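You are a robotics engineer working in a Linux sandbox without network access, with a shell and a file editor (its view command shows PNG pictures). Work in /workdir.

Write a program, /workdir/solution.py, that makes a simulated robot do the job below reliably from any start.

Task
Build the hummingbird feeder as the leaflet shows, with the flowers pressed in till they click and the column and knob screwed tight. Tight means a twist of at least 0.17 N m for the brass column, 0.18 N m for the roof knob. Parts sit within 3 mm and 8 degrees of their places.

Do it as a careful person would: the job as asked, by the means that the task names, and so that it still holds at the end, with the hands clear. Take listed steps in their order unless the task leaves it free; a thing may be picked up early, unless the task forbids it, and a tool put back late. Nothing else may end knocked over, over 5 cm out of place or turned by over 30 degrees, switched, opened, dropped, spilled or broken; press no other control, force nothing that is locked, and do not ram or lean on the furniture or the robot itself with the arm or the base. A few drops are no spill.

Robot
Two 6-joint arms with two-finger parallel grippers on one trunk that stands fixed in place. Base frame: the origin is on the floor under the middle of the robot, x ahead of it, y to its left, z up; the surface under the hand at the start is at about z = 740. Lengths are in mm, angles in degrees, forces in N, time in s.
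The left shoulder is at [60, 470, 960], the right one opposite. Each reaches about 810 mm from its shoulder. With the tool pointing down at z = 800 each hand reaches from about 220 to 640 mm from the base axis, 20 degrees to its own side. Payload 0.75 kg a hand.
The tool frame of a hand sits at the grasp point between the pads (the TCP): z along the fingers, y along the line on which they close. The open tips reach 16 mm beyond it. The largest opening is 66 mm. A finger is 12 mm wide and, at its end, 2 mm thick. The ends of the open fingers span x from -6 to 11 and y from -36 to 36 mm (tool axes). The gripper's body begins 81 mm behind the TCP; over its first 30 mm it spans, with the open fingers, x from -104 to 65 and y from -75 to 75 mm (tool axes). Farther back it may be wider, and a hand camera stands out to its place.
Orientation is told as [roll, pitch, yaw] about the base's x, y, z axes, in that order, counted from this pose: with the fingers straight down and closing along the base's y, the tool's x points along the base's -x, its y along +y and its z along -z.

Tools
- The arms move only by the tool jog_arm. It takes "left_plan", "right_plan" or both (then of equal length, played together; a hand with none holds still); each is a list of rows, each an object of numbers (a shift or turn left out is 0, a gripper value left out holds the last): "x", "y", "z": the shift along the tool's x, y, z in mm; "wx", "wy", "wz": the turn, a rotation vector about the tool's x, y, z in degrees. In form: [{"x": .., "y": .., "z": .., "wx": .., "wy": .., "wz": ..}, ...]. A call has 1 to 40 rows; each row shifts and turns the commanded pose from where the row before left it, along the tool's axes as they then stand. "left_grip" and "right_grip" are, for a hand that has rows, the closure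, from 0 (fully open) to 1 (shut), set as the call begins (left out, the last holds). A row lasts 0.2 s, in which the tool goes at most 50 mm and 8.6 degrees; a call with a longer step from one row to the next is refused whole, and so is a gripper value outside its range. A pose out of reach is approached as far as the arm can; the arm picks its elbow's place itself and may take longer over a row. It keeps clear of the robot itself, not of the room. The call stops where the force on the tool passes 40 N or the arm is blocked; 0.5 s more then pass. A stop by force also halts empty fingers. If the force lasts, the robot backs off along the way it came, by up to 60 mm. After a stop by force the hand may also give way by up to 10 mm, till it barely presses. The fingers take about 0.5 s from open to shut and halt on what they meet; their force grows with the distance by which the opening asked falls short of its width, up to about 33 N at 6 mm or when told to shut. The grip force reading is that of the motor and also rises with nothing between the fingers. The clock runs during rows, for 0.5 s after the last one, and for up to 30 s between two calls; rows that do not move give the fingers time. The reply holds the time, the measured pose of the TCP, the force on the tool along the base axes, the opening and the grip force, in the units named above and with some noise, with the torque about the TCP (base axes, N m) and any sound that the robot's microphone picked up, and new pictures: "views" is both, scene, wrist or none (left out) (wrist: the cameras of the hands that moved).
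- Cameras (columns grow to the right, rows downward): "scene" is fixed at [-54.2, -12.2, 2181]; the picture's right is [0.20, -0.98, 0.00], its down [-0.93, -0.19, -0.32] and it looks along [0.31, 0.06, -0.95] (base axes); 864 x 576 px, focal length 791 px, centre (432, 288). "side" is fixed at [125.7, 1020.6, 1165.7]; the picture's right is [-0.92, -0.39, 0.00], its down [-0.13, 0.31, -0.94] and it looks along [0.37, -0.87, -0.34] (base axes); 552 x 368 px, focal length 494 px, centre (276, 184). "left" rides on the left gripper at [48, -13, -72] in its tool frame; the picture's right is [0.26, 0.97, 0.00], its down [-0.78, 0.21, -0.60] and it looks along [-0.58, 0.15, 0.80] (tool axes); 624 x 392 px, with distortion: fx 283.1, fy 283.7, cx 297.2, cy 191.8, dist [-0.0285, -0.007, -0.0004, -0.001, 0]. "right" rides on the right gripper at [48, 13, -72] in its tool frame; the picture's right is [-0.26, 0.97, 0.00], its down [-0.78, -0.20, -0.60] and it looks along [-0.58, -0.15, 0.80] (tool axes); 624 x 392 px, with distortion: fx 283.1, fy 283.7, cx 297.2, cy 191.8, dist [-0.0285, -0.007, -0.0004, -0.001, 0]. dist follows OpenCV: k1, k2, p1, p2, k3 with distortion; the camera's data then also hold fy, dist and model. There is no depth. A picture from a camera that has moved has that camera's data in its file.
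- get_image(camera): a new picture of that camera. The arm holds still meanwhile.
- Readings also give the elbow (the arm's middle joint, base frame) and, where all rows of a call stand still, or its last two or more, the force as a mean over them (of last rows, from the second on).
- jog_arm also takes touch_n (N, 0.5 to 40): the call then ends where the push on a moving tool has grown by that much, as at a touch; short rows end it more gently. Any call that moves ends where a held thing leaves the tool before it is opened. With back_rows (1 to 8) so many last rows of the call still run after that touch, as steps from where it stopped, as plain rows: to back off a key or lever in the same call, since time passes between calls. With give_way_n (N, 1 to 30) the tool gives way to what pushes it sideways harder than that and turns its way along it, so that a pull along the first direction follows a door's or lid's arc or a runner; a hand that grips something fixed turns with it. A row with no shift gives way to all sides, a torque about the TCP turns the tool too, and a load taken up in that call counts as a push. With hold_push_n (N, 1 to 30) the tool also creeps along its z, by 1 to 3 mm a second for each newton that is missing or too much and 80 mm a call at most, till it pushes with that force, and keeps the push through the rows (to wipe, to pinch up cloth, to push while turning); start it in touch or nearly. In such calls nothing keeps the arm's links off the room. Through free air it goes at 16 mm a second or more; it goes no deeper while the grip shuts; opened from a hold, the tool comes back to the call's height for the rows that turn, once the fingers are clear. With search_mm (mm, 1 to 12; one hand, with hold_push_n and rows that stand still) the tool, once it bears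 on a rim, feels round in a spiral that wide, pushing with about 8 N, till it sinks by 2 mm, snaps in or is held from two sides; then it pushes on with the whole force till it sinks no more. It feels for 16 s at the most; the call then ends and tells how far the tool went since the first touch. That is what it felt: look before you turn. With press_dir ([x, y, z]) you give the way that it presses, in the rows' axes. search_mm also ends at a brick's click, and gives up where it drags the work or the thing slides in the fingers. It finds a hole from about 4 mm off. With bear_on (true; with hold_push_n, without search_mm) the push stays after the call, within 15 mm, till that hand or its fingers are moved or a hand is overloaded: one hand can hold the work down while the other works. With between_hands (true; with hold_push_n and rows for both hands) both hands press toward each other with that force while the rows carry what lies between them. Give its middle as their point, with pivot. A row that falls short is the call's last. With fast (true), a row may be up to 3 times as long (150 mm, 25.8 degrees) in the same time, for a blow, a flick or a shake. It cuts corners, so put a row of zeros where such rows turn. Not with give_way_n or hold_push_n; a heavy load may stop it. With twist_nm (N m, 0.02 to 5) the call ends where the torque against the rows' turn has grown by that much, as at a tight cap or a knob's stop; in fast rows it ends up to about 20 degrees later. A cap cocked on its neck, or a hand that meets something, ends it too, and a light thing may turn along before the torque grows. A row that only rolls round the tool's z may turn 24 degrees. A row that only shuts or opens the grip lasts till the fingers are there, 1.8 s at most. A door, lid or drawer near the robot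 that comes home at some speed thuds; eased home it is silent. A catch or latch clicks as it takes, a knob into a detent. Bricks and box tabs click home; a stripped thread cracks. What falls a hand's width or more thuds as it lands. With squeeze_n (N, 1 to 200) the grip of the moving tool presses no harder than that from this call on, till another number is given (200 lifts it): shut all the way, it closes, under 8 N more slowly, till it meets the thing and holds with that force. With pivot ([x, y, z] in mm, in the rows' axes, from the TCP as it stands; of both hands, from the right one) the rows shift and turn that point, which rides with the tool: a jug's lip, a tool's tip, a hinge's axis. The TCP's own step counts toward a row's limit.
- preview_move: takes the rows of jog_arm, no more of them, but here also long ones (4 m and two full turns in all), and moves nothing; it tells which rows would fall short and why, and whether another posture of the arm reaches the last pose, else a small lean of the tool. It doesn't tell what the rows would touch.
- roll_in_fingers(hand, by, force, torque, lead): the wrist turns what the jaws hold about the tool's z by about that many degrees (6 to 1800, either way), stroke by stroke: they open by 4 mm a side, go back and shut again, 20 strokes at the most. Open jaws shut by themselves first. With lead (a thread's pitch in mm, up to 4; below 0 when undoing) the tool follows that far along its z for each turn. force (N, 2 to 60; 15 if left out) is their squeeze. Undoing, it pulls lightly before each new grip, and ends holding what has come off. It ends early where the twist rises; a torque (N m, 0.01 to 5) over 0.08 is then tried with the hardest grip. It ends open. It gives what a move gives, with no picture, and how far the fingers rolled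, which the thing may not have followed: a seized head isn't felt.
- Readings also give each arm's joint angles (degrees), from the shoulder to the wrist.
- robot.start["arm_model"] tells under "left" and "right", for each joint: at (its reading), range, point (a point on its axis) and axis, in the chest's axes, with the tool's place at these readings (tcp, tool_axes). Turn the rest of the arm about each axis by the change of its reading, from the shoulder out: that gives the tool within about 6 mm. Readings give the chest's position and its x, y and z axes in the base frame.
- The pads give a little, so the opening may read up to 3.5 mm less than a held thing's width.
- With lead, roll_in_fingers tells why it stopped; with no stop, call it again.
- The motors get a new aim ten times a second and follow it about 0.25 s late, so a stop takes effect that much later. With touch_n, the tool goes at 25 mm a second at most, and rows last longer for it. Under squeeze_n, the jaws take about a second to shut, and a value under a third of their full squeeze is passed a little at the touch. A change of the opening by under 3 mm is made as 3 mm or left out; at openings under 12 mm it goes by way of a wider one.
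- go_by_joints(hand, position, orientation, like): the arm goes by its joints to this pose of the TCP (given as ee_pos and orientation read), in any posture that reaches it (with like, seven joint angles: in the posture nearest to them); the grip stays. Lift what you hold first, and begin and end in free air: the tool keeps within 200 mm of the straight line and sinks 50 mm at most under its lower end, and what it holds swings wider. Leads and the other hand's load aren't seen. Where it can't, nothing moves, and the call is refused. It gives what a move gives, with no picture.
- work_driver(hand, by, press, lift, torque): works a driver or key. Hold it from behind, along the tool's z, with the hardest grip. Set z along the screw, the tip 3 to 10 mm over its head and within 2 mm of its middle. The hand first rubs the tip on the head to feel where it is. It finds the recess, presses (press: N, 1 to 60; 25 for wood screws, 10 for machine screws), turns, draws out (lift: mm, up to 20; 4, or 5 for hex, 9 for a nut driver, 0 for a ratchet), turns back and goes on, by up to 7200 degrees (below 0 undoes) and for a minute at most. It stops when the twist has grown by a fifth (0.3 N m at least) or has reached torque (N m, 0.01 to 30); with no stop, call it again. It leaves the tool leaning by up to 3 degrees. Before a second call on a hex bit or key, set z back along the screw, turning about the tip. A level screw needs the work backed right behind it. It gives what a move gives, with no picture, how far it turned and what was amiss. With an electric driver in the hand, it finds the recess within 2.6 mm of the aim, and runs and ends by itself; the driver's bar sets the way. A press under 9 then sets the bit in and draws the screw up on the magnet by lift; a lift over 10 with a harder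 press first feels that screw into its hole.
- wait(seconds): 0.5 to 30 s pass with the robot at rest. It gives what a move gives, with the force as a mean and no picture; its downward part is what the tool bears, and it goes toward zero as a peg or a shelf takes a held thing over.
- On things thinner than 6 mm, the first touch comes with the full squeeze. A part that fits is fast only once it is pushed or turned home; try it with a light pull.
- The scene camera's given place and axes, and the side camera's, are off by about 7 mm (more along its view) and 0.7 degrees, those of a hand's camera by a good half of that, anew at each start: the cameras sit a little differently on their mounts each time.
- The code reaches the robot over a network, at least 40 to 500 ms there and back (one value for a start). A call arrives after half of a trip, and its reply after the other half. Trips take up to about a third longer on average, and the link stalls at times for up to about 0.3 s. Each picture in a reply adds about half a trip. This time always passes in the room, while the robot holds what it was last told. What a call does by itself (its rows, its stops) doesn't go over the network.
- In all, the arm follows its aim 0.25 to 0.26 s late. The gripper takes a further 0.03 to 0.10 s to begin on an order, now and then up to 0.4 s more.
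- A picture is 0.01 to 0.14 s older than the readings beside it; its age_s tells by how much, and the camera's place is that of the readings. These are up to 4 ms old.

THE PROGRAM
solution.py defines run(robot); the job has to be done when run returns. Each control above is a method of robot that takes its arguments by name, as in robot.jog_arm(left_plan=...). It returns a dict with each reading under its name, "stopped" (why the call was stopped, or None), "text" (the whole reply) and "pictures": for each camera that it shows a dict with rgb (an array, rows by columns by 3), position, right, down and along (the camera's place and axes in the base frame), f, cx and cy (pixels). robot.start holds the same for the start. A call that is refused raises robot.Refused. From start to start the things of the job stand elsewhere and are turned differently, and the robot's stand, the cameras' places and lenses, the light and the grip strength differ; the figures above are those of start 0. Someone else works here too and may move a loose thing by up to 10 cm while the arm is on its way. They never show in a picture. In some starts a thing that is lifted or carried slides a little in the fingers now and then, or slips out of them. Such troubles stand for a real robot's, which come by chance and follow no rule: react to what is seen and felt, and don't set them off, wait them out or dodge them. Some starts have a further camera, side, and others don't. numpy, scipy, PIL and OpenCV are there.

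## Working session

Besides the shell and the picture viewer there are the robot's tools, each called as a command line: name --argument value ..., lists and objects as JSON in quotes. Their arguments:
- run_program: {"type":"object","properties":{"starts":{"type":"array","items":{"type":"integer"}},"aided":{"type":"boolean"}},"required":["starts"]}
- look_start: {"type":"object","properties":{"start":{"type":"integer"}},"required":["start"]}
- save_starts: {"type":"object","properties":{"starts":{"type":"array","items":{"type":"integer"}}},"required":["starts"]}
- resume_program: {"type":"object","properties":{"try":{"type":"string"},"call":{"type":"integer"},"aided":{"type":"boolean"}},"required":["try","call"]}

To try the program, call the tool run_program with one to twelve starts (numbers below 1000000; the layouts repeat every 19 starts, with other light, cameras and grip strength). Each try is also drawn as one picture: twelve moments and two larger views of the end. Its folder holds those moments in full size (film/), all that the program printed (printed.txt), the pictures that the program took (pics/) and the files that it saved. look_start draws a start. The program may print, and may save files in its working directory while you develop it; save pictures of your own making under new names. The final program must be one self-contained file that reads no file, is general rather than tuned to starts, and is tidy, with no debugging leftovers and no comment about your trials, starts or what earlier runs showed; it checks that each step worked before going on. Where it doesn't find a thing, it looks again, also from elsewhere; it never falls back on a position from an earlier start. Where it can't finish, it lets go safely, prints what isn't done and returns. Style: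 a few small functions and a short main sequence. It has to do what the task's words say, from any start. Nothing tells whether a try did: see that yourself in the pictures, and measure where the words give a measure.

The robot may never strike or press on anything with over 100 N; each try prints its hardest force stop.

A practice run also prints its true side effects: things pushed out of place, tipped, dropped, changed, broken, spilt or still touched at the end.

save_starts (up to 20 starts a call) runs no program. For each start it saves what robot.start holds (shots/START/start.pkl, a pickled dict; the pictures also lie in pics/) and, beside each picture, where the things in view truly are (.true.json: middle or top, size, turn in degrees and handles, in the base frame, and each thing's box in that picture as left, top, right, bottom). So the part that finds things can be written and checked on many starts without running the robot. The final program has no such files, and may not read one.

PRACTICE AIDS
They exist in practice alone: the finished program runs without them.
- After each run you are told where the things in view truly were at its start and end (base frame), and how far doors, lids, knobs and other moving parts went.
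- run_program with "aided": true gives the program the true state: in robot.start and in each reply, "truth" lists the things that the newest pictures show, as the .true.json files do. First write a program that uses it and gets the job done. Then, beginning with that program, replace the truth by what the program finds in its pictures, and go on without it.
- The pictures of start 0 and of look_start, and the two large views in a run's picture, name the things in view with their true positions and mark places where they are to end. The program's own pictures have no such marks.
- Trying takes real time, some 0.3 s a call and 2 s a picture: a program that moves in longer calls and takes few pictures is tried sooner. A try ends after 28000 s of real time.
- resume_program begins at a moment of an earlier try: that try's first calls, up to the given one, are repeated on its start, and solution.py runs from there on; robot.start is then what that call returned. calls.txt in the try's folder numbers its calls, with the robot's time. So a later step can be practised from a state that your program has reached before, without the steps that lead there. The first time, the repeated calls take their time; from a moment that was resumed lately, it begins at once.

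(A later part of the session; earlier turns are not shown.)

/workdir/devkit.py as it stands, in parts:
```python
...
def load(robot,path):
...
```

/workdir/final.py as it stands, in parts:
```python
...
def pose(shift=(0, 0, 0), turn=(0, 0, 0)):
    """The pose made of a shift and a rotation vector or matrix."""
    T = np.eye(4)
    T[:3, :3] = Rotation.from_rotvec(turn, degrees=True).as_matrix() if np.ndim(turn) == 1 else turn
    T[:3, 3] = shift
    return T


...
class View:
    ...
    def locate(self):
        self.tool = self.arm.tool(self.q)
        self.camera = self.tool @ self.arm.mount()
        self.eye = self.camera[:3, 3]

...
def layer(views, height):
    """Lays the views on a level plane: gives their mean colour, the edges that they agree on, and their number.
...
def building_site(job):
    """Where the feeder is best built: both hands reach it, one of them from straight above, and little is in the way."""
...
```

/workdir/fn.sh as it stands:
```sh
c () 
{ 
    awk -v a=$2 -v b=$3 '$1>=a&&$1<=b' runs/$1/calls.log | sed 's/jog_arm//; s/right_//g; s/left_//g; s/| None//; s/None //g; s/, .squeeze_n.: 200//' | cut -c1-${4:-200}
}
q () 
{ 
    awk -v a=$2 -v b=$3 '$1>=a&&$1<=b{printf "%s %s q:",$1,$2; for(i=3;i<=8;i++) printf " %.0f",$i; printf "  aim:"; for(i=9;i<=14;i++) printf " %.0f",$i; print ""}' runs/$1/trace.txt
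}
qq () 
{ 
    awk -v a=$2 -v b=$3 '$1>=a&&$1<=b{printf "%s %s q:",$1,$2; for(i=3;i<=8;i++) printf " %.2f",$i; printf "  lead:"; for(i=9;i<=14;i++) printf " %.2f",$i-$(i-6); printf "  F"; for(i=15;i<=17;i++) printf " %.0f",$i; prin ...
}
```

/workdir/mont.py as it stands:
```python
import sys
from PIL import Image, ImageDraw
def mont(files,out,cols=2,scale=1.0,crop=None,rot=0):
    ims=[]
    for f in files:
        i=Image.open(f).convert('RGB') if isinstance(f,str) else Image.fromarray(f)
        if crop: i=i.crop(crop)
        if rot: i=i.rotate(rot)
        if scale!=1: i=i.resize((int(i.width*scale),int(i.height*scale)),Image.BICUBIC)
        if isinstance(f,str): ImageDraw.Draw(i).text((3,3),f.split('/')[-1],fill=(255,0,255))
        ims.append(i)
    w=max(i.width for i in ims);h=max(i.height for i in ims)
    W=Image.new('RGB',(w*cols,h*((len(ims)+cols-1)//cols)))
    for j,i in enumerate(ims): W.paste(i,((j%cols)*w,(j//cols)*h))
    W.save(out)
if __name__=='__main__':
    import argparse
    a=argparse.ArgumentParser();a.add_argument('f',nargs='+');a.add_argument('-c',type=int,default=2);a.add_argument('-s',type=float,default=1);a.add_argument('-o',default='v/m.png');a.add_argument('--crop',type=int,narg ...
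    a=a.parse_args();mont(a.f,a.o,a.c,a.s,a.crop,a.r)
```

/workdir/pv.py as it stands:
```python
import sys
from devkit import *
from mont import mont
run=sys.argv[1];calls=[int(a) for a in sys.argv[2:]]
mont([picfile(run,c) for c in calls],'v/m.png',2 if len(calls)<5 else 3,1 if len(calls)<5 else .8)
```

```bash
cd /workdir && grep -v 'peck\|press\|drag' runs/049_start60/log.txt | cut -c1-190 | head -120
```

```text
calibration 3354 1339 655 0.136
== checkpoint survey call 38 t 105
  site [426.67  51.35] -> [384.4  75. ] [511. 634.] 5.0 room 82.0
  plan foot right tilt 30 final [384.  75. 740.] cost 2 here 2
  track [0.64] [-0.18 -1.51  0.46 -0.09  0.1  -0.05] other hold  top [-0.   0.   0.2 -0.9] [0.64]
  gripped 12.0 [-0.73  0.47  0.9 ] 32.6
  track [0.68 0.68] [ 0.31  0.    0.29 -0.    0.11 -0.01] other [-0.4   1.97 -0.3 ] hold  top [ 0.  -0.   0.1 -0.1] [0.68]
== checkpoint 1 call 63 t 165
  plan ant moat left tilt 40 final [383.  73. 766.] cost 43 here 18
  seen [-0.32  0.96  0.29 -0.37  0.3  -0.46] 0.81 0.47
  gripped 24.8 [ 0.31 -0.18  0.13] 33.0
  hold [-0.26  0.19 -0.    0.56  0.2  -0.08] 0.86 24.8
  track [0.79 0.77 0.81] [-1.56 -2.02 -0.6   0.02  0.06 -0.01] other [-0.1   1.85  0.44] [1.39 0.55 0.88] hold [-0.01  0.01 -0.02  0.17 -0.11  0.11] top [-0.  -0.  -0.3 -0.2] [0.74 0.83]
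  lowered 2 [ 0.25 -0.16  3.14 -0.16 -0.3   0.03] [3.8, -0.3, 1.3]
  track [0.79 0.78] [-0.52 -0.28 -0.92  0.11  0.06  0.22] other [0.87 0.03 1.2 ] hold  top [-0.2  0.1  0.7  0.6] [0.73 0.81]
  top 0.81 0.4 0.8
== checkpoint 2 call 110 t 231
  plan spacer left tilt 35 final [383.  73. 799.] cost 11 here 1
  seen [-1.4  -0.68 -1.09  0.04 -0.16  0.1 ] 0.8 0.65
  touched 27.6 7.3
  gripped 26.8 [ 0.62 -1.14  0.48] 31.3
  hold [ 1.08  0.04  2.31 -0.13 -2.29  0.09] 0.8 26.8
  track [0.75 0.75 0.77] [-1.28 -0.83 -0.35  0.15  0.05  0.02] other [0.12 1.29 0.55] [1.08 0.65 0.01] hold [-0.01  0.    0.01 -0.04  0.03  0.03] top [-0.1  0.   0.6  0.2] [0.73 0.75 0.78]
  lowered 1 [ 0.2  -0.09  1.17  0.08  0.02 -0.01] [2.6, -0.1, 5.3]
  track [0.71 0.71] [-0.09 -0.43 -0.38 -0.01  0.03  0.27] other [0.84 1.   0.21] hold  top [-0.2 -0.1  0.4 -0. ] [0.64 0.78 0.67]
  top 0.67 0.82 0.8
== checkpoint 3 call 153 t 306
  plan perch ring left tilt 0 final [382.  74. 833.] cost 0 here 0
  seen [ 0.19  0.02 -0.18  0.09 -0.45  0.32] 0.7 0.69
  gripped 24.8 [-0.29  0.56 -0.28] 32.8
  hold [ 0.13  0.2  -0.41  0.01 -0.02  0.  ] 0.72 24.8
  track [0.65 0.65 0.72] [-0.16 -1.63 -1.82  0.12  0.11  0.22] other [-0.49  1.85  2.14] [0.42 3.05 1.68] hold [-0.02  0.1  -0.09  0.06  0.1   0.04] top [-0.3 -0.   0.5 -0. ] [0.71 0.64 0.69
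  lowered 1 [ 0.74  0.59  2.   -0.15 -0.27  0.12] [3.3, -3.4, 3.1]
  track [0.76 0.76] [ 0.03  0.02 -0.67  0.14  0.07 -0.31] other [1.32 3.71 0.22] hold  top [-0.   0.1  0.3 -0.7] [0.67 0.   0.   0.78]
  top 0.78 0.69 0.4
== checkpoint 4 call 193 t 369
  plan basin left tilt 0 final [382.  73. 853.] cost 0 here 0
  seen [-0.27 -0.03 -0.19 -0.14 -0.17  0.75] 0.88 0.7
  gripped 25.2 [ 0.   -0.28  0.12] 33.1
  hold [ 0.03  0.45 -0.52  0.38 -0.07  0.  ] 0.77 25.2
  track [0.77 0.79 0.79] [-0.97 -2.36 -1.75  0.27 -0.1  -0.  ] other [1.2  1.36 1.41] [0.32 3.11 2.19] hold [-0.01  0.01 -0.01  0.02  0.02  0.05] top [-0.2  0.1  0.5  0.1] [0.68 0.   0.   0.
  lowered 1 [-0.3  -0.62  4.15 -0.08 -0.14 -0.06] [0.8, -2.7, 1.4]
  track [0.51 0.51] [ 0.24 -0.49 -0.5   0.06  0.02  0.09] other [-0.11 -0.39  1.3 ] hold  top [-0.2 -0.2  0.1  0.1] [0.33 0.   0.   0.73 0.5 ]
  top 0.5 0.42 0.3
== checkpoint 5 call 237 t 437
  plan cover right tilt 30 final [384.  77. 881.] cost 7 here 1
  seen [ 0.31  0.07 -0.27 -0.12 -0.44 -0.28] 0.89 0.6
  gripped 25.2 [-0.97 -1.52 -0.92] 32.6
  hold [-0.02 -0.06 -0.42  0.03  0.1  -0.15] 0.76 25.2
  track [0.73 0.73 0.73] [ 1.07  1.39  0.2  -0.04  0.08 -0.21] other [-0.46 -1.74 -0.72] [ 0.31 -1.75 -1.11] hold [ 0.01  0.01 -0.01  0.03 -0.08 -0.05] top [-0.1 -0.4  0.3 -0.5] [0.59 0.   0
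  lowered 1 [ 0.12  1.33  1.59  0.11 -0.02 -0.08] [0.4, 1.1, 0.9]
  track [0.78 0.78] [ 0.42  0.68 -0.01  0.14 -0.02 -0.31] other [-0.36 -1.49 -0.96] hold  top [-0.3 -0.2  0.7 -0.9] [0.61 0.   0.   0.68 0.16 0.8 ]
  top 0.8 0.4 0.7
== checkpoint 6 call 279 t 498
  plan flower right tilt 45 final [413. 105. 876.] cost 16 here 6
  seen [-0.06  0.35 -0.25  0.71  0.32 -0.92] 0.69 0.7
  touched 27.0 6.7
  gripped 26.4 [-0.03  2.19 -0.18] 30.8
  hold [-1.41  0.27  0.11 -0.29 -1.83  0.2 ] 0.65 26.4
  track [0.71 0.71 0.71] [ 1.38  0.83 -0.43  0.   -0.21  0.11] other [-1.02 -1.02 -0.31] [-1.39 -1.42 -0.19] hold [-0.57 -0.21  0.81 -0.02 -0.32  0.01] top [ 0.1  0.1  0.7 -0.1] [0.55 0.   0
  jog: right heard: snap / stopped in row 1 (right hand): the force on the tool passed its limit at 40 N (the readings are from after the stop); the commanded pose is now the measured one
Trouble: the right hand was stopped: stopped in row 1 (right hand): the force on the tool passed its limit at 40 N (the readings are from after the stop); the commanded pose is now the measu
TROUBLE at call 317 
== checkpoint 7 call 321 t 572
  plan flower left tilt 30 final [352. 103. 875.] cost 8 here 2
  seen [-0.96 -0.09 -1.41  0.15 -0.16 -0.9 ] 0.67 0.8
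  touched 27.0 6.7
  gripped 26.4 [ 0.54  1.11 -0.96] 32.2
  hold [-1.39  0.38  2.13  0.23  1.16 -0.  ] 0.7 26.4
  track [0.33 0.34 0.34] [-2.01 -2.21  2.54 -0.08 -0.01  0.38] other [2.28 6.59 3.69] [0.64 3.06 1.3 ] hold [-0.08  0.04  0.14  0.11  0.01  0.04] top [-0.2 -0.1  0.8 -0.8] [0.22 0.25 0.11 0.
Trouble: the feeder is not where it was
TROUBLE at call 346 
Trouble: no hand gets a view
TROUBLE at call 348 
Trouble: no hand gets a view
TROUBLE at call 350 
Trouble: no hand gets a view
TROUBLE at call 352 
Trouble: no hand gets a view
TROUBLE at call 354 
Trouble: no hand gets a view
TROUBLE at call 356 
Trouble: no hand gets a view
TROUBLE at call 358 
Trouble: no hand gets a view
TROUBLE at call 360 
Trouble: no hand gets a view
TROUBLE at call 362 
Trouble: no hand gets a view
TROUBLE at call 364 
Giving up, as this step keeps going wrong. Not done: flower, flower, flower, column, screwing the column, roof, knob, screwing the knob
  hold [-0.56  0.19  1.1   0.17  1.63 -0.01] 0.71 26.4
  set down [-0.82  0.4  -1.74 -0.03  0.24  0.03] [-5.8, 3.9, 6.9]
  hold [-0.28 -0.18  0.11  0.06 -3.86 -0.09] 0.69 26.4
  set down [ 2.82  2.72  1.46  0.45 -0.7  -0.12] [-2.7, -0.8, 1.4]
```

```bash
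cd /workdir && . fn.sh; awk '/checkpoint 6/,/checkpoint 7/' runs/049_start60/log.txt | cut -c1-170; c 049_start60 312 326 240; python pv.py 049_start55 83 84 96 
```

```text
== checkpoint 6 call 279 t 498
  plan flower right tilt 45 final [413. 105. 876.] cost 16 here 6
  seen [-0.06  0.35 -0.25  0.71  0.32 -0.92] 0.69 0.7
  touched 27.0 6.7
  gripped 26.4 [-0.03  2.19 -0.18] 30.8
  hold [-1.41  0.27  0.11 -0.29 -1.83  0.2 ] 0.65 26.4
  track [0.71 0.71 0.71] [ 1.38  0.83 -0.43  0.   -0.21  0.11] other [-1.02 -1.02 -0.31] [-1.39 -1.42 -0.19] hold [-0.57 -0.21  0.81 -0.02 -0.32  0.01] top [ 0.1  0.1  0.
   peck [ 0.7 -1.1  0.4] [-0.2 -0.6 -1.3] [-0.3 -0.5 -1.8] [-0.3 -1.9 -8.6] [3.3, 2.3, 3.4]
   press [ 0.19 -0.82 -1.69] [4.7, 7.0, 7.0]
   press [ 0.4 -0.7 -2.1] [4.0, 3.2, 8.5]
   press [ 0.5  -0.61 -2.4 ] [6.0, 5.1, 11.3]
   press [ 0.78 -0.15 -3.29] [9.6, 16.6, 16.7]
   press [ 0.68 -0.33 -3.39] [7.7, 10.6, 17.6]
   press [ 0.54 -0.56 -3.58] [6.2, 6.1, 18.8]
   press [ 0.46 -0.59 -3.68] [9.6, 14.2, 22.3]
   press [ 0.38 -0.52 -3.78] [7.5, 9.1, 23.7]
   press [ 0.38 -0.79 -4.28] [9.0, 13.7, 28.2]
   press [ 0.27 -0.75 -4.58] [12.2, 21.4, 30.6]
  jog: right heard: snap / stopped in row 1 (right hand): the force on the tool passed its limit at 40 N (the readings are from after the stop); the commanded pose is now
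Trouble: the right hand was stopped: stopped in row 1 (right hand): the force on the tool passed its limit at 40 N (the readings are from after the stop); the commanded p
TROUBLE at call 317 
== checkpoint 7 call 321 t 572
312 561.0  {'plan': 3} | [400.6, 113.6, 902.2] [3.0, -44.3, 29.0] [6.2, 6.1, 18.8] [0.38, -0.12, 0.1] 26.4 30.8  
313 562.2  {'plan': 3} | [400.5, 113.6, 902.1] [2.9, -44.3, 29.1] [9.6, 14.2, 22.3] [0.11, -0.16, 0.02] 26.4 30.5  
314 563.4  {'plan': 3} | [400.4, 113.7, 902.0] [2.8, -44.3, 29.3] [7.5, 9.1, 23.7] [0.35, -0.17, 0.13] 26.4 30.4  
315 564.5  {'plan': 3} | [400.5, 113.4, 901.5] [3.0, -44.2, 28.9] [9.0, 13.7, 28.2] [0.06, -0.03, -0.08] 26.4 30.4  
316 565.7  {'plan': 3} | [400.4, 113.4, 901.2] [3.1, -44.2, 28.8] [12.2, 21.4, 30.6] [0.08, -0.02, -0.05] 26.4 30.7  
317 566.3  {'plan': 3} | [400.6, 113.7, 901.9] [3.2, -44.5, 28.7] [1.4, 2.8, 3.5] [-0.15, 0.15, -0.07] 26.4 30.7 | stopped in row 1 (right hand): the force on the tool passed its limit at 40 N (the readings are from after the stop); the com
318 567.5  {'plan': 3} | [226.1, 150.8, 977.9] [-0.7, -58.1, -16.8] [1.3, -4.7, -2.4] [-0.06, 0.05, -0.16] 66.0 0.1  
319 568.3  {'plan': 1, 'grip': 0.0} | [225.6, 151.2, 977.9] [-0.7, -58.0, -16.8] [1.6, -4.9, -1.0] [-0.04, 0.06, -0.15] 66.0 0.1  
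320 570.1  {'plan': 6, 'grip': 0.0} | [225.0, 152.9, 1035.5] [0.5, -57.6, -17.3] [2.1, -0.5, -3.0] [-0.07, 0.01, -0.12] 66.0 0.0  
321 571.8  {'plan': 6} | [400.3, 113.7, 955.6] [2.2, -43.8, 29.4] [0.0, -0.9, -4.5] [0.13, -0.09, 0.04] 26.4 30.7  
322 579.3  {'plan': 24} | [339.5, -420.6, 1018.4] [-0.2, -2.1, 6.8] [3.1, 0.2, 0.0] [-0.02, -0.16, -0.01] 26.4 30.5  
323 584.8  {'plan': 24, 'grip': 0.0} | [313.6, -115.7, 825.6] [1.7, -31.1, -55.5] [1.1, -1.0, 1.9] [0.11, 0.05, 0.02] 66.0 0.0  
324 584.8 get_image {'camera': 'left'}  | taken
325 586.4  {'plan': 1, 'grip': 0.28787878787878785} | [320.4, -122.0, 806.0] [2.2, -30.5, -56.8] [-3.2, 9.0, 1.0] [-0.14, -0.05, -0.02] 47.0 0.1  
326 587.8  {'plan': 4} | [324.5, -131.2, 788.8] [2.1, -30.8, -56.8] [-3.4, 8.5, 2.5] [0.13, 0.09, 0.0] 47.0 0.1  Traceback (most recent call last):
  File "/workdir/pv.py", line 5, in <module>
    mont([picfile(run,c) for c in calls],'v/m.png',2 if len(calls)<5 else 3,1 if len(calls)<5 else .8)
          ~~~~~~~^^^^^^^
  File "/workdir/devkit.py", line 79, in picfile
    return files[len(files)-len(calls)+calls.index(call)]
                                       ~~~~~~~~~~~^^^^^^
ValueError: 83 is not in list
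```

```bash
cd /workdir && . fn.sh; c 049_start55 60 86 190; python pv.py 049_start55 $(grep get_image runs/049_start55/calls.log | awk '$1>58 && $1<99{printf "%s ",$1}' | cut -d' ' -f1-6)
```

```text
60 189.2  {'plan': 1, 'grip': 0.6818181818181819} | [494.8, -95.5, 888.4] [-3.7, -29.4, 0.7] [-6.2, -6.1, 0.3] [-0.1, 0.11, -0.06] 21.2 0.1  
61 190.9  {'plan': 4} | [505.9, -95.9, 871.9] [-3.3, -29.7, 0.5] [-6.0, -6.5, 0.2] [-0.16, 0.08, -0.04] 21.2 0.1  
62 192.1  {'plan': 2} | [510.0, -96.1, 862.0] [-3.1, -29.5, 0.5] [-5.1, -6.9, 0.8] [-0.09, 0.1, -0.05] 21.2 0.1  
63 193.6  {'plan': 3} | [517.2, -96.8, 848.8] [-3.1, -29.5, 0.4] [-6.5, -7.1, 1.0] [-0.11, 0.12, -0.09] 21.2 0.1  
64 194.8  {'plan': 1, 'grip': 1.0} | [518.0, -96.4, 848.4] [-3.3, -29.4, 0.5] [-9.9, -8.5, 1.3] [0.09, -0.11, 0.16] 11.8 32.7  
65 195.9  {'plan': 1} | [517.9, -96.4, 848.5] [-3.4, -29.4, 0.6] [-5.7, -5.1, -3.2] [0.05, -0.29, 0.12] 11.8 32.8  
66 196.9  {'plan': 1} | [517.7, -96.4, 848.5] [-3.6, -29.1, 0.7] [-3.6, -3.5, -5.3] [-0.05, -0.04, 0.0] 11.8 33.3  
67 198.0  {'plan': 1} | [517.6, -96.5, 848.5] [-3.6, -29.1, 0.7] [-3.5, -4.2, -7.8] [0.14, -0.34, 0.13] 11.8 33.1  
68 199.1  {'plan': 1} | [516.7, -97.2, 848.7] [-3.8, -28.7, 0.7] [-3.6, -2.6, -8.9] [0.25, -0.33, 0.1] 11.8 33.2  
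69 201.4  {'plan': 7} | [506.5, -107.7, 850.4] [-3.7, -30.1, -7.6] [14.6, 7.4, -2.6] [0.24, -0.15, 0.01] 12.0 32.8  
70 203.8  {'plan': 7} | [484.4, -112.6, 854.0] [-3.7, -31.0, -14.3] [13.2, 2.8, -2.4] [0.3, -0.26, 0.03] 12.0 32.8  
71 206.0  {'plan': 7} | [464.3, -113.5, 858.8] [-3.0, -32.0, -20.8] [15.1, 3.8, 1.6] [0.27, -0.34, -0.07] 12.0 33.7  
72 208.3  {'plan': 7} | [441.4, -110.5, 864.6] [-1.3, -32.7, -26.9] [14.5, 5.3, 4.6] [0.28, -0.54, 0.09] 12.0 33.2  
73 210.5  {'plan': 7} | [415.7, -105.6, 865.9] [0.1, -33.2, -31.7] [12.7, 7.1, 10.4] [0.3, -0.56, 0.23] 12.7 33.5  
74 212.8  {'plan': 7} | [394.1, -110.7, 863.6] [1.9, -33.1, -38.4] [12.3, 7.4, 10.6] [0.53, -0.99, 0.31] 14.3 33.3  
75 215.0  {'plan': 7} | [360.9, -114.9, 852.5] [0.6, -32.0, -41.4] [3.8, 6.7, 9.8] [0.24, -0.45, 0.17] 14.7 32.2  
76 216.5  {'plan': 3} | [360.6, -117.3, 852.3] [0.2, -32.2, -41.7] [-1.1, 2.8, 14.0] [0.37, -0.17, 0.32] 14.6 32.8  
77 217.8  {'plan': 2} | [370.3, -122.7, 855.3] [0.4, -32.2, -43.2] [-2.0, -3.8, 12.3] [0.27, -0.21, 0.34] 14.3 33.0  
78 219.4  {'plan': 4} | [374.4, -129.3, 857.4] [-2.1, -31.9, -43.4] [0.4, -9.2, -5.5] [0.27, -0.08, 0.16] 12.9 33.2  
79 220.7  {'plan': 1, 'grip': 0.6378787878787879} | [372.2, -126.6, 858.6] [-2.2, -31.7, -43.0] [-2.2, -6.5, -0.3] [0.09, -0.06, 0.08] 23.9 0.0  
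80 222.4  {'plan': 4} | [351.1, -110.7, 881.6] [-4.6, -32.1, -41.6] [-0.5, -0.5, -4.6] [0.11, -0.08, 0.06] 23.9 0.1  
81 224.1  {'plan': 1, 'grip': 0.0} | [351.3, -109.0, 884.5] [-4.4, -31.9, -41.9] [-0.8, -1.4, -2.4] [0.11, -0.07, 0.07] 65.7 0.0  
82 224.1 get_image {'camera': 'right'}  | taken
83 229.6  {'plan': 20} | [257.4, 91.1, 1038.6] [-0.4, -41.3, -61.1] [0.6, 0.7, 1.6] [0.09, -0.02, -0.01] 66.0 0.1  
84 229.6 get_image {'camera': 'left'}  | taken
85 231.4  {'plan': 1, 'grip': 0.0} | [256.9, 90.0, 1038.9] [-0.2, -41.5, -61.6] [1.0, -1.3, -0.5] [0.13, 0.0, -0.01] 66.0 0.0  
86 233.0  {'plan': 4} | [333.5, -90.2, 921.5] [-4.6, -31.6, -41.5] [-0.6, -2.4, -3.9] [0.1, -0.09, 0.02] 65.7 0.0  
```

View /workdir/v/m.png

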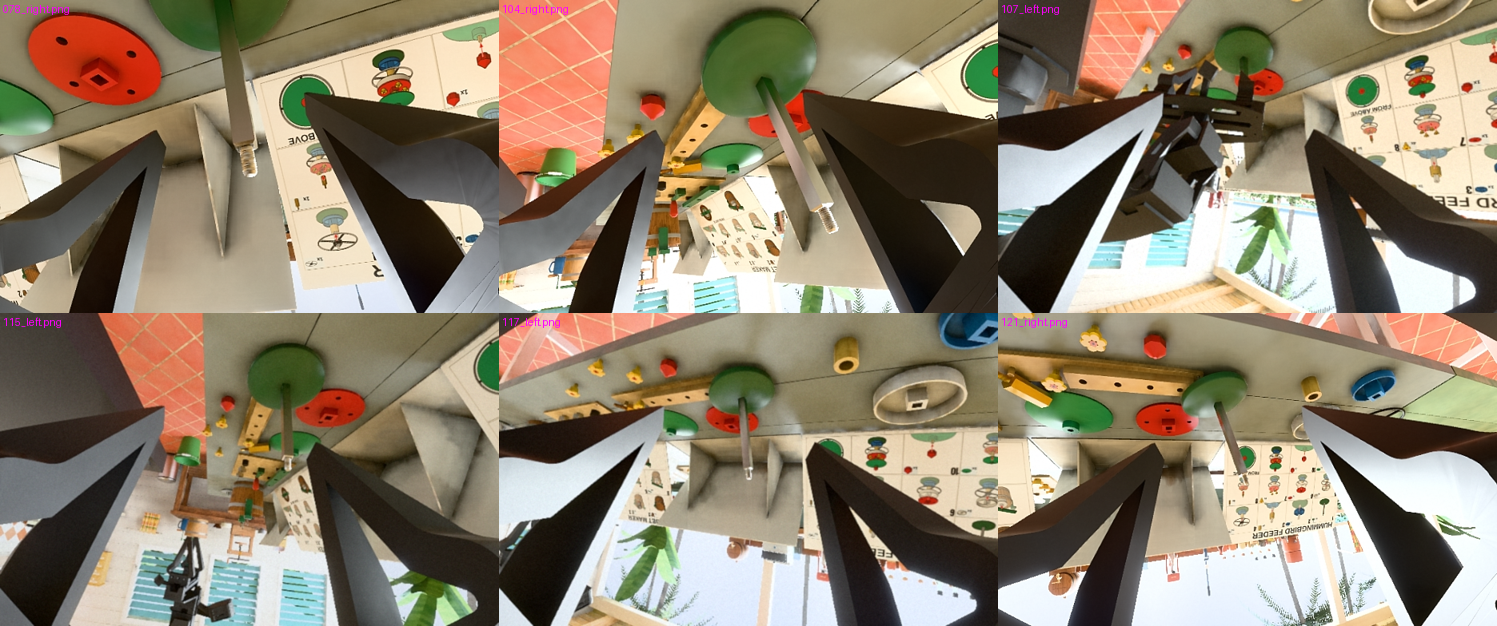

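```bash
cd /workdir && cat > t65.py <<'EOF'
from devkit import *
from h_build import *
run=sys.argv[1]
job=load(None,f'runs/{run}/state_survey.pkl')
for v in job.views: v.locate()
col,edges,n=layer(job.views,6)
im=np.clip(col,0,255).astype(np.uint8);S=6
im=cv2.resize(im,None,fx=S,fy=S,interpolation=cv2.INTER_CUBIC)
px=lambda p:(int(((p[1]-YS[0])/CELL+.5)*S),int(((p[0]-XS[0])/CELL+.5)*S))
for p in job.clutter: cv2.circle(im,px(p),1,(255,0,255) if p[2]>748 else (0,0,255),-1)
site=building_site(job)
for p in (job.foot.pose[:2,3],site): cv2.circle(im,px(p),int(59.6/CELL*S),(0,255,255),1)
if len(sys.argv)>2: cv2.circle(im,px([float(a) for a in sys.argv[2:4]]),int(59.6/CELL*S),(255,255,0),1)
a=px((250,job.foot.pose[1,3]-200));b=px((620,job.foot.pose[1,3]+200))
cv2.imwrite('v/m.png',im[a[1]:b[1],a[0]:b[0],::-1])
EOF
python t65.py 049_start55 488 -103; grep -h drag runs/04[89]_start5[0-9]/log.txt | head -70 | cut -c1-90
```

```text
  site [518.2  -89.31] -> [ 374.51 -110.  ] [660. 478.] 60.0 room 73.0
   drag [-85.   42.7  -0.8   0.3  -2.8  61.5] [2.0, -1.6, -8.8] 11.7
   drag [-75.3  32.7  -1.3  -0.1  -2.4  49.2] [11.0, -8.8, -8.5] 12.1
   drag [-58.5  22.9  -3.1  -0.8  -2.2  37.3] [7.2, -5.5, -11.5] 12.1
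   drag [-31.4  17.9  -4.6  -1.   -2.4  25.8] [0.8, 0.0, -15.6] 11.7
   drag [-21.   10.7 -16.4  -1.1  -1.2  14.2] [-3.9, 6.2, -14.4] 11.7
   drag [ -4.8   4.9 -16.   -0.5  -0.7   2.9] [-4.5, 8.7, -13.5] 11.7
   drag [ -3.3   3.9 -12.4  -0.4  -0.3   0.5] [0.7, -0.8, -12.2] 11.7
   drag [ 0.9 -0.7 -5.6 -0.7 -0.6 -0.2] [1.3, -1.9, -11.3] 11.7
   drag [-49.1  29.4  -0.9  -0.1  -0.3 -42. ] [1.6, -3.7, -8.2] 11.8
   drag [-32.   14.7  -1.9  -1.1  -0.4 -29.8] [-6.3, 4.6, -10.3] 12.0
   drag [-20.7  10.4  -9.1  -0.3  -0.3 -18. ] [-9.2, 6.2, -13.1] 11.8
   drag [-9.2  3.5 -6.4 -0.2 -0.3 -6.5] [-8.6, 5.7, -13.2] 11.8
   drag [-1.6  1.3 -5.5 -0.1 -0.6 -1.2] [-8.0, 6.0, -13.8] 11.8
   drag [-42.1  86.8  -1.1   0.2  -1.   38.3] [0.6, -1.4, -8.2] 11.8
   drag [-37.3  77.7  -2.    1.4  -1.2  29.9] [-1.3, -10.0, -6.9] 11.8
   drag [-25.7  54.7  -2.1   1.5  -1.4  20.8] [-5.3, -15.0, -7.4] 11.8
   drag [-17.4  33.9  -2.4   1.6  -1.5  12.5] [-5.3, -15.3, -6.5] 11.8
   drag [-8.5 10.5 -2.7  1.5 -1.2  4. ] [-4.6, -16.3, -8.0] 11.8
   drag [-1.7  1.7 -2.4  1.4 -1.5  1. ] [-7.1, -17.2, -7.2] 11.8
   drag [-126.8  -18.4    0.     2.4   -0.1  135.3] [0.1, -2.0, -8.8] 11.9
   drag [-117.4  -20.2   -0.2    2.2   -0.3  123.7] [9.9, 11.0, -2.7] 11.9
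   drag [-102.2  -20.1   -0.1    2.6   -0.5  110.6] [7.7, 11.5, -3.2] 11.9
   drag [-89.6 -15.6  -0.6   3.1  -0.8  98.6] [8.3, 9.7, -3.6] 11.9
   drag [-80.  -10.7  -0.5   3.4  -1.2  86.8] [7.4, 8.6, -3.9] 12.1
   drag [-71.8  -6.8  -0.9   3.5  -1.7  75.1] [9.2, 6.8, -4.7] 12.1
   drag [-60.2  -4.1  -1.2   3.5  -1.8  63.1] [4.5, 2.5, -7.1] 12.2
   drag [-43.6  -3.1  -7.2   3.7  -2.4  50.7] [-3.0, -2.8, -14.9] 11.9
   drag [-35.7  -5.  -17.7   2.5  -2.1  39. ] [-8.3, -4.8, -12.9] 11.9
   drag [-26.1  -3.2 -10.9   2.5  -2.3  26.7] [-5.8, -4.0, -12.5] 11.9
   drag [-15.8  -0.3  -7.2   2.6  -2.6  15.1] [-8.6, -5.9, -13.5] 11.9
   drag [-6.7 -0.6 -5.2  2.5 -2.3  3.4] [-7.0, -7.0, -13.2] 11.9
   drag [-0.6 -0.2 -5.4  2.6 -2.6  0.5] [-4.0, -5.1, -10.3] 11.9
   drag [-84.3  80.2   0.2   1.   -0.8  33.4] [-3.0, -5.1, -8.3] 11.8
   drag [-88.4  76.3  -0.4   1.1   0.5  28. ] [11.9, 3.4, 1.3] 11.8
   drag [-78.3  66.4  -2.7   1.7   1.   21.9] [14.5, 2.4, 1.2] 11.8
   drag [-49.7  42.3  -1.3   1.3   0.6  15.8] [10.2, 2.3, 0.7] 11.8
   drag [-29.2  26.2  -1.2   1.5   0.2   9.8] [7.8, 2.8, -1.4] 11.8
   drag [-2.6  8.1 -0.3  1.6 -0.5  3.4] [1.4, -5.1, -4.9] 11.8
   drag [ 0.4  3.6  0.1  1.8 -0.7  0.7] [-3.4, -14.6, -5.1] 11.8
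   drag [-141.   -20.2   -0.2    0.1   -1.   -41.8] [-3.6, -2.6, -8.9] 11.8
   drag [-132.8   -9.9   -1.4    0.4    0.1  -33.5] [14.6, 7.4, -2.6] 12.0
   drag [-111.7   -4.5   -4.6    0.7    0.7  -26.8] [13.2, 2.8, -2.4] 12.0
   drag [-93.1  -3.8  -9.1   0.7   1.6 -20.7] [15.1, 3.8, 1.6] 12.0
   drag [-72.   -8.3 -14.8  -0.1   2.8 -15.4] [14.5, 5.3, 4.6] 12.0
   drag [-47.7 -14.1 -16.   -0.7   3.7 -11.3] [12.7, 7.1, 10.4] 12.7
   drag [-27.4 -10.5 -13.6  -1.7   4.4  -5.5] [12.3, 7.4, 10.6] 14.3
   drag [ 8.9 -5.4 -2.1 -1.5  2.8 -1.8] [3.8, 6.7, 9.8] 14.7
   drag [ 9.3 -2.2 -1.8 -1.1  2.7 -1.3] [-1.1, 2.8, 14.0] 14.6
   drag [-0.8  3.  -4.8 -1.2  2.9  0.1] [-2.0, -3.8, 12.3] 14.3
   drag [-124.1  104.4   -1.2    1.2   -1.6  -42.8] [-7.6, -7.5, -11.5] 11.8
   drag [-118.2   98.4   -0.9    1.6   -1.5  -34.8] [6.1, -2.0, 3.0] 11.8
   drag [-106.2   84.5   -1.     1.8   -1.   -28.7] [10.9, -1.8, 1.6] 11.8
   drag [-91.5  71.2  -0.9   1.7  -0.6 -22.9] [10.5, -2.8, 1.6] 11.8
   drag [-55.8  47.3  -0.8   1.7  -1.4 -18.9] [3.5, -1.7, -5.4] 11.8
   drag [-36.1  33.5  -1.4   2.   -1.  -12.4] [-3.8, -11.4, -2.4] 11.8
   drag [-17.4  13.9  -1.6   1.9  -1.   -6.2] [-4.0, -14.1, -8.1] 11.8
   drag [-2.9  2.3 -2.1  2.1 -0.7 -1.2] [-2.7, -14.1, -7.8] 11.8
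   drag [-144.3   35.1    1.2   -2.4    0.2 -135.5] [-1.2, 3.5, -9.0] 12.0
   drag [-134.    35.4    1.1   -1.9    0.3 -123.9] [11.4, -12.9, -4.5] 12.0
   drag [-119.2   32.7    1.    -1.8    0.1 -111.6] [9.7, -13.2, -5.6] 12.0
   drag [-104.6   29.1    1.    -2.     0.3  -99.3] [7.5, -12.5, -5.8] 12.0
   drag [-90.8  25.7   1.   -2.2   0.2 -86.6] [8.4, -10.8, -6.2] 12.0
   drag [-77.4  24.6   0.3  -2.    0.  -74. ] [5.8, -11.3, -7.8] 11.7
   drag [-64.4  19.4   0.2  -1.8  -0.  -61.9] [4.3, -7.5, -9.2] 11.7
   drag [-52.4  10.8   0.6  -1.7   0.1 -50. ] [0.0, -2.2, -11.2] 11.7
   drag [-40.2   3.7  -5.8  -1.8  -0.  -38.4] [-7.3, 5.0, -13.6] 11.7
   drag [-29.8   3.5  -5.5  -1.3  -0.1 -26.7] [-6.5, 4.7, -12.0] 11.7
   drag [-18.8   0.8  -4.4  -1.3  -0.3 -15.2] [-6.9, 6.0, -13.1] 11.7
   drag [-5.3  0.2 -3.  -1.  -0.4 -2.9] [-6.5, 5.5, -12.8] 11.7
   drag [-0.5 -0.  -2.6 -1.3 -0.2 -0.7] [-8.0, 6.5, -14.2] 11.7
```

View /workdir/v/m.png

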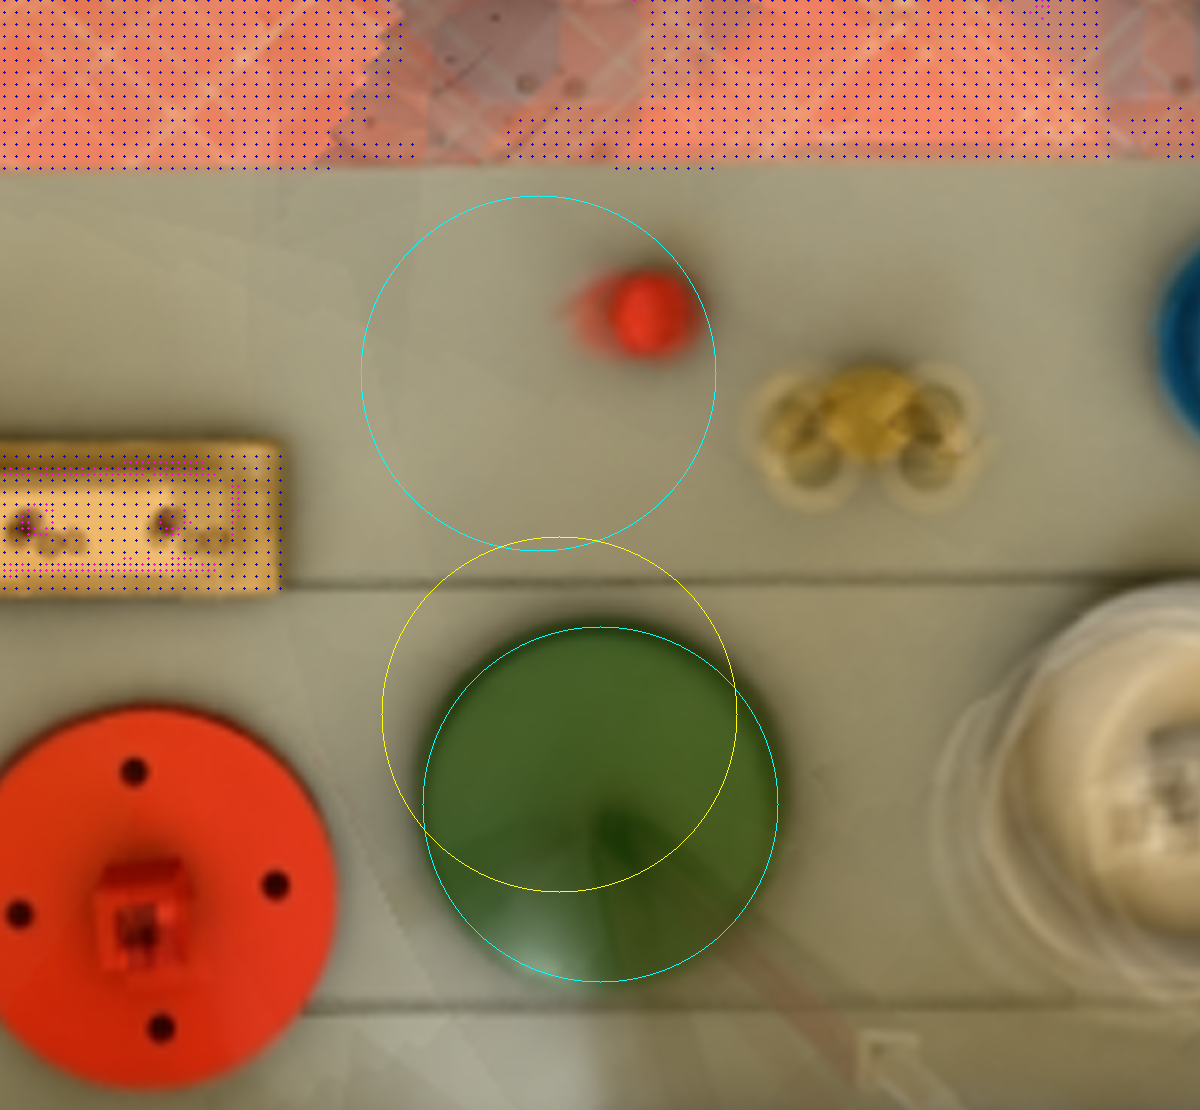

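```bash
cd /workdir; cat > t66.py <<'EOF'
import glob,re,numpy as np
for f in sorted(glob.glob('runs/04[3-9]*/log.txt')+glob.glob('runs/05*/log.txt')):
    rows=[];kind=None
    for l in list(open(f))+['end']:
        if l.startswith('  plan foot'): kind='post'
        if l.startswith('  wire'): kind='ring'
        if l.startswith('   drag'):
            rows.append([float(x) for x in re.sub(r'[\[\],]',' ',l[7:]).split()])
        elif rows and not l.startswith('  jog'):
            r=np.array(rows);rows=[]
            if kind=='post': print(f[5:-8],'dist %3.0f'%np.hypot(*r[0,:2]),'rise',' '.join('%.0f'%-x for x in r[:,2]),' Fz',' '.join('%.0f'%x for x in r[:,8]),' w %.1f'%r[:,9].max())
EOF
python t66.py
```

```text
043_start4 dist 161 rise 1 2 2 2 3 4 4 4 7 12 9 7 5  Fz -9 -4 -3 -4 -10 -10 -12 -14 -16 -14 -15 -14 -13  w 11.8
043_start6 dist 143 rise -0 0 2 2 3 3 3 2 13 10 6 5  Fz -10 -3 -3 -8 -8 -9 -10 -14 -14 -13 -14 -14  w 12.0
043_start7 dist  51 rise -0 -0 0 0 0 1 12 10 7 4 4 4  Fz -8 -3 -3 -3 -4 -9 -14 -14 -14 -14 -13 -13  w 12.1
043_start8 dist 122 rise -0 1 3 4 4 5 6 7 5 4 2 -1  Fz -8 -1 -2 -1 -0 -0 -4 -4 -4 -2 -5 -6  w 11.9
044_start10 dist  86 rise 1 6 10 6 3 3  Fz -9 -14 -14 -14 -14 -14  w 11.9
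044_start11 dist  71 rise 1 1 1 1 3 12 9 6 4 4 4  Fz -9 -3 -3 -5 -16 -14 -14 -14 -15 -14 -14  w 12.2
044_start12 dist 106 rise 0 1 6 11 14 14 14 13  Fz -9 -4 -5 -4 -2 0 5 7  w 15.4
044_start12 dist  28 rise 1 13  Fz -9 -14  w 11.8
044_start13 dist  88 rise 0 2 3 2 3 3 4 4 7 5 5 4 4  Fz -11 -8 -8 -8 -7 -8 -14 -13 -13 -14 -14 -12 -14  w 12.0
044_start15 dist 128 rise 0 0 2 2 1 1 1 6 11 7 6 5 5 5 5  Fz -8 -1 -1 -2 -1 -5 -4 -15 -14 -13 -14 -14 -12 -5 3  w 12.2
044_start17 dist 135 rise 0 3 9 13 13 9 4 2  Fz -9 -1 1 4 7 5 4 4  w 17.6
044_start18 dist 164 rise 2 2 2 3 3 14 10 5 3  Fz -9 -0 -6 -7 -4 -14 -14 -14 -13  w 11.9
044_start19 dist 148 rise -1 0 1 2 3 3 4 4 14 8 6 5 5  Fz -9 -1 -7 -8 -8 -8 -11 -14 -14 -13 -13 -13 -13  w 12.1
044_start33 dist  81 rise 1 1 2 1 2 1 4 10 8 5 4 4  Fz -10 -3 -4 -3 -5 -5 -15 -14 -14 -14 -15 -14  w 12.0
044_start6 dist 143 rise 1 2 3 4 4 4 4 3 14 11 8 5  Fz -11 -4 -8 -8 -8 -10 -10 -15 -14 -14 -15 -14  w 12.0
044_start8 dist 118 rise -0 1 2 3 3 4 3 5 4 4 4 4  Fz -8 -1 -5 -5 -5 -7 -12 -15 -13 -15 -14 -13  w 11.9
044_start9 dist  82 rise -0 2 3 3 3 4  Fz -9 -14 -14 -14 -15 -14  w 11.9
045_start20 dist 111 rise 0 0 1 1 2 11 8  Fz -8 -0 0 0 -14 -14 -12  w 11.7
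045_start20 dist  41 rise 1 1 0 1  Fz -9 -4 -4 -4  w 11.7
045_start20 dist  60 rise 1 13 6 8 8 8  Fz -9 -14 -15 -9 -5 -7  w 11.7
045_start21 dist 111 rise 1 1 1 2 2 2  Fz -11 -8 -8 -7 -10 -13  w 11.8
045_start22 dist  48 rise 1 1 1 3 9  Fz -8 -2 -1 -14 -14  w 11.9
045_start22 dist  44 rise 1 1 1 1 1  Fz -9 -3 -4 -5 -4  w 11.8
045_start22 dist  45 rise 1 3 2 2  Fz -8 -14 -12 -13  w 11.8
045_start23 dist 163 rise 1 1 1 1 1 1 1 2 7 20 15 9 6  Fz -8 -4 -5 -5 -6 -7 -9 -9 -17 -14 -13 -13 -13  w 12.4
045_start24 dist  71 rise 2 2 2 3 5 4  Fz -10 -11 -13 -13 -13 -13  w 11.8
045_start24 dist  43 rise 0 2 2 2  Fz -12 -3 -5 -5  w 11.8
045_start24 dist  34 rise 2 2 2  Fz -10 -8 -8  w 11.8
045_start26 dist  44 rise 1 1 2 2 2 2 6 12 8 5 4 4  Fz -9 -6 -6 -5 -4 -10 -15 -13 -14 -14 -14 -13  w 11.8
045_start31 dist 103 rise 0 2 4 8 14 14 12 12 11  Fz -9 -3 -1 -1 4 7 9 11 14  w 13.3
045_start31 dist  13 rise 1 1 1  Fz -8 0 -7  w 11.9
045_start32 dist  82 rise 1 1 2 2 3  Fz -9 -10 -11 -12 -12  w 12.2
045_start35 dist 112 rise -0 0 0 -0 0 5 8  Fz -9 -2 -6 -5 -9 -14 -13  w 11.9
045_start36 dist 133 rise -0 2 2 3 3 3 3  Fz -9 -6 -11 -11 -12 -13 -15  w 12.0
046_start21 dist 107 rise 0 0 0 1 1 1  Fz -8 -3 -4 -6 -6 -8  w 12.2
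046_start24 dist  65 rise 1 2 2 1 1  Fz -8 -2 -4 -3 -2  w 11.8
046_start27 dist 118 rise 0 -0 0 -0 -0 0 3 20 13 8 7 6  Fz -9 -4 -4 -3 -6 -5 -16 -13 -13 -14 -13 -12  w 12.2
046_start28 dist 195 rise 2 4 11 14 6 3 3 3 3 3  Fz -9 -15 -15 -13 -12 -13 -12 -12 -10 -10  w 11.9
046_start29 dist  81 rise -1 15 5 3 1  Fz -9 -12 -13 -13 -13  w 11.9
046_start30 dist  66 rise -0 5 14 8 6 5 3  Fz -8 -15 -13 -14 -13 -14 -14  w 12.0
046_start37 dist  86 rise 1 2 3 4 8  Fz -8 -0 -1 -14 -14  w 11.9
046_start39 dist 111 rise 1 1 3 3 4 20 16  Fz -8 -0 -4 -3 -15 -14 -11  w 11.9
046_start41 dist  48 rise -0 -0 -0 0 14  Fz -8 -1 -0 -4 -14  w 12.0
046_start45 dist  57 rise 0 -0 2 4 16 12 2  Fz -9 0 0 -15 -14 -12 -7  w 11.9
047_start21 dist 105 rise 0 0 1 1 1 1  Fz -9 -3 -5 -5 -8 -7  w 12.2
047_start25 dist 145 rise -0 -0 -0 -0 -0 -0 -0 -0 3 4 3 4  Fz -11 -5 -5 -5 -5 -6 -7 -12 -13 -12 -13 -14  w 12.1
047_start25 dist  66 rise -0 0 0 1 1 1  Fz -10 -12 -10 -10 -8 -9  w 11.7
047_start34 dist 127 rise -0 0 0 0 1 1 2 7 21 13 9 6  Fz -8 -2 -4 -3 -3 -6 -9 -17 -14 -12 -13 -12  w 12.2
047_start38 dist 147 rise -0 -0 -0 -0 0 -0 -1 0 7 6 5 5 3  Fz -10 -5 -6 -7 -6 -7 -10 -12 -12 -12 -13 -13 -14  w 12.0
047_start40 dist 112 rise 1 1 1 1 1 1  Fz -9 -3 -3 -5 -4 -6  w 12.0
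047_start42 dist 153 rise 0 0 0 1 1 1 1 2 4 14 9 5 6  Fz -9 -6 -6 -6 -9 -8 -9 -10 -15 -13 -14 -12 -13  w 11.9
047_start43 dist  68 rise 0 2 10 10 7 4  Fz -10 -11 -13 -13 -13 -13  w 11.9
047_start44 dist 143 rise -0 0 -0 -0 -0 -0 -0 0 11 8 6 4  Fz -9 -1 -2 -1 -2 -4 -5 -7 -12 -13 -13 -13  w 12.2
048_start46 dist 115 rise -0 -0 -0 -0 -1 -1 -1 -0 -0 1 0 1  Fz -8 -3 -3 -2 -3 -6 -8 -11 -11 -12 -12 -12  w 12.0
048_start47 dist 181 rise -0 -0 -0 -0 -0 -1 -1 -1 -1 -1  Fz -8 -7 -6 -6 -6 -6 -6 -5 -5 -4  w 11.7
048_start48 dist  79 rise -0 7 3 0 1  Fz -10 -13 -12 -14 -13  w 11.7
048_start49 dist  64 rise -0 -0 0 0 0 0 -0  Fz -8 -7 -6 -6 -7 -8 -11  w 11.8
048_start50 dist  95 rise 1 1 3 5 16 16 12 6  Fz -9 -8 -12 -16 -14 -14 -12 -11  w 12.1
048_start51 dist  57 rise 1 2 9 6 6  Fz -8 -10 -13 -13 -14  w 12.0
048_start52 dist  96 rise 1 2 2 2 3 2  Fz -8 -7 -7 -6 -8 -7  w 11.8
048_start53 dist 128 rise -0 0 0 1 0 1 1 7 18 11 7 5 5  Fz -9 -3 -3 -4 -4 -5 -7 -15 -13 -12 -14 -13 -10  w 12.2
049_start48 dist  81 rise -0 18 10 4 2  Fz -10 -14 -12 -14 -14  w 11.9
049_start54 dist 116 rise -0 0 3 1 1 0 -0  Fz -8 1 1 1 -1 -5 -5  w 11.8
049_start55 dist 142 rise 0 1 5 9 15 16 14 2 2 5  Fz -9 -3 -2 2 5 10 11 10 14 12  w 14.7
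049_start56 dist 162 rise 1 1 1 1 1 1 2 2  Fz -12 3 2 2 -5 -2 -8 -8  w 11.8
049_start57 dist 149 rise -1 -1 -1 -1 -1 -0 -0 -1 6 6 4 3 3  Fz -9 -4 -6 -6 -6 -8 -9 -11 -14 -12 -13 -13 -14  w 12.0
049_start58 dist 114 rise 1 1 1 1 2 2  Fz -9 1 2 -1 -2 -7  w 11.8
049_start59 dist 109 rise 1 1 1 1 1 1 1 2 8 5 3 4 3  Fz -9 -6 -5 -6 -7 -7 -9 -13 -14 -14 -14 -13 -13  w 12.0
049_start60 dist  50 rise 1 1 0 1 1  Fz -8 2 3 4 -6  w 14.6
```

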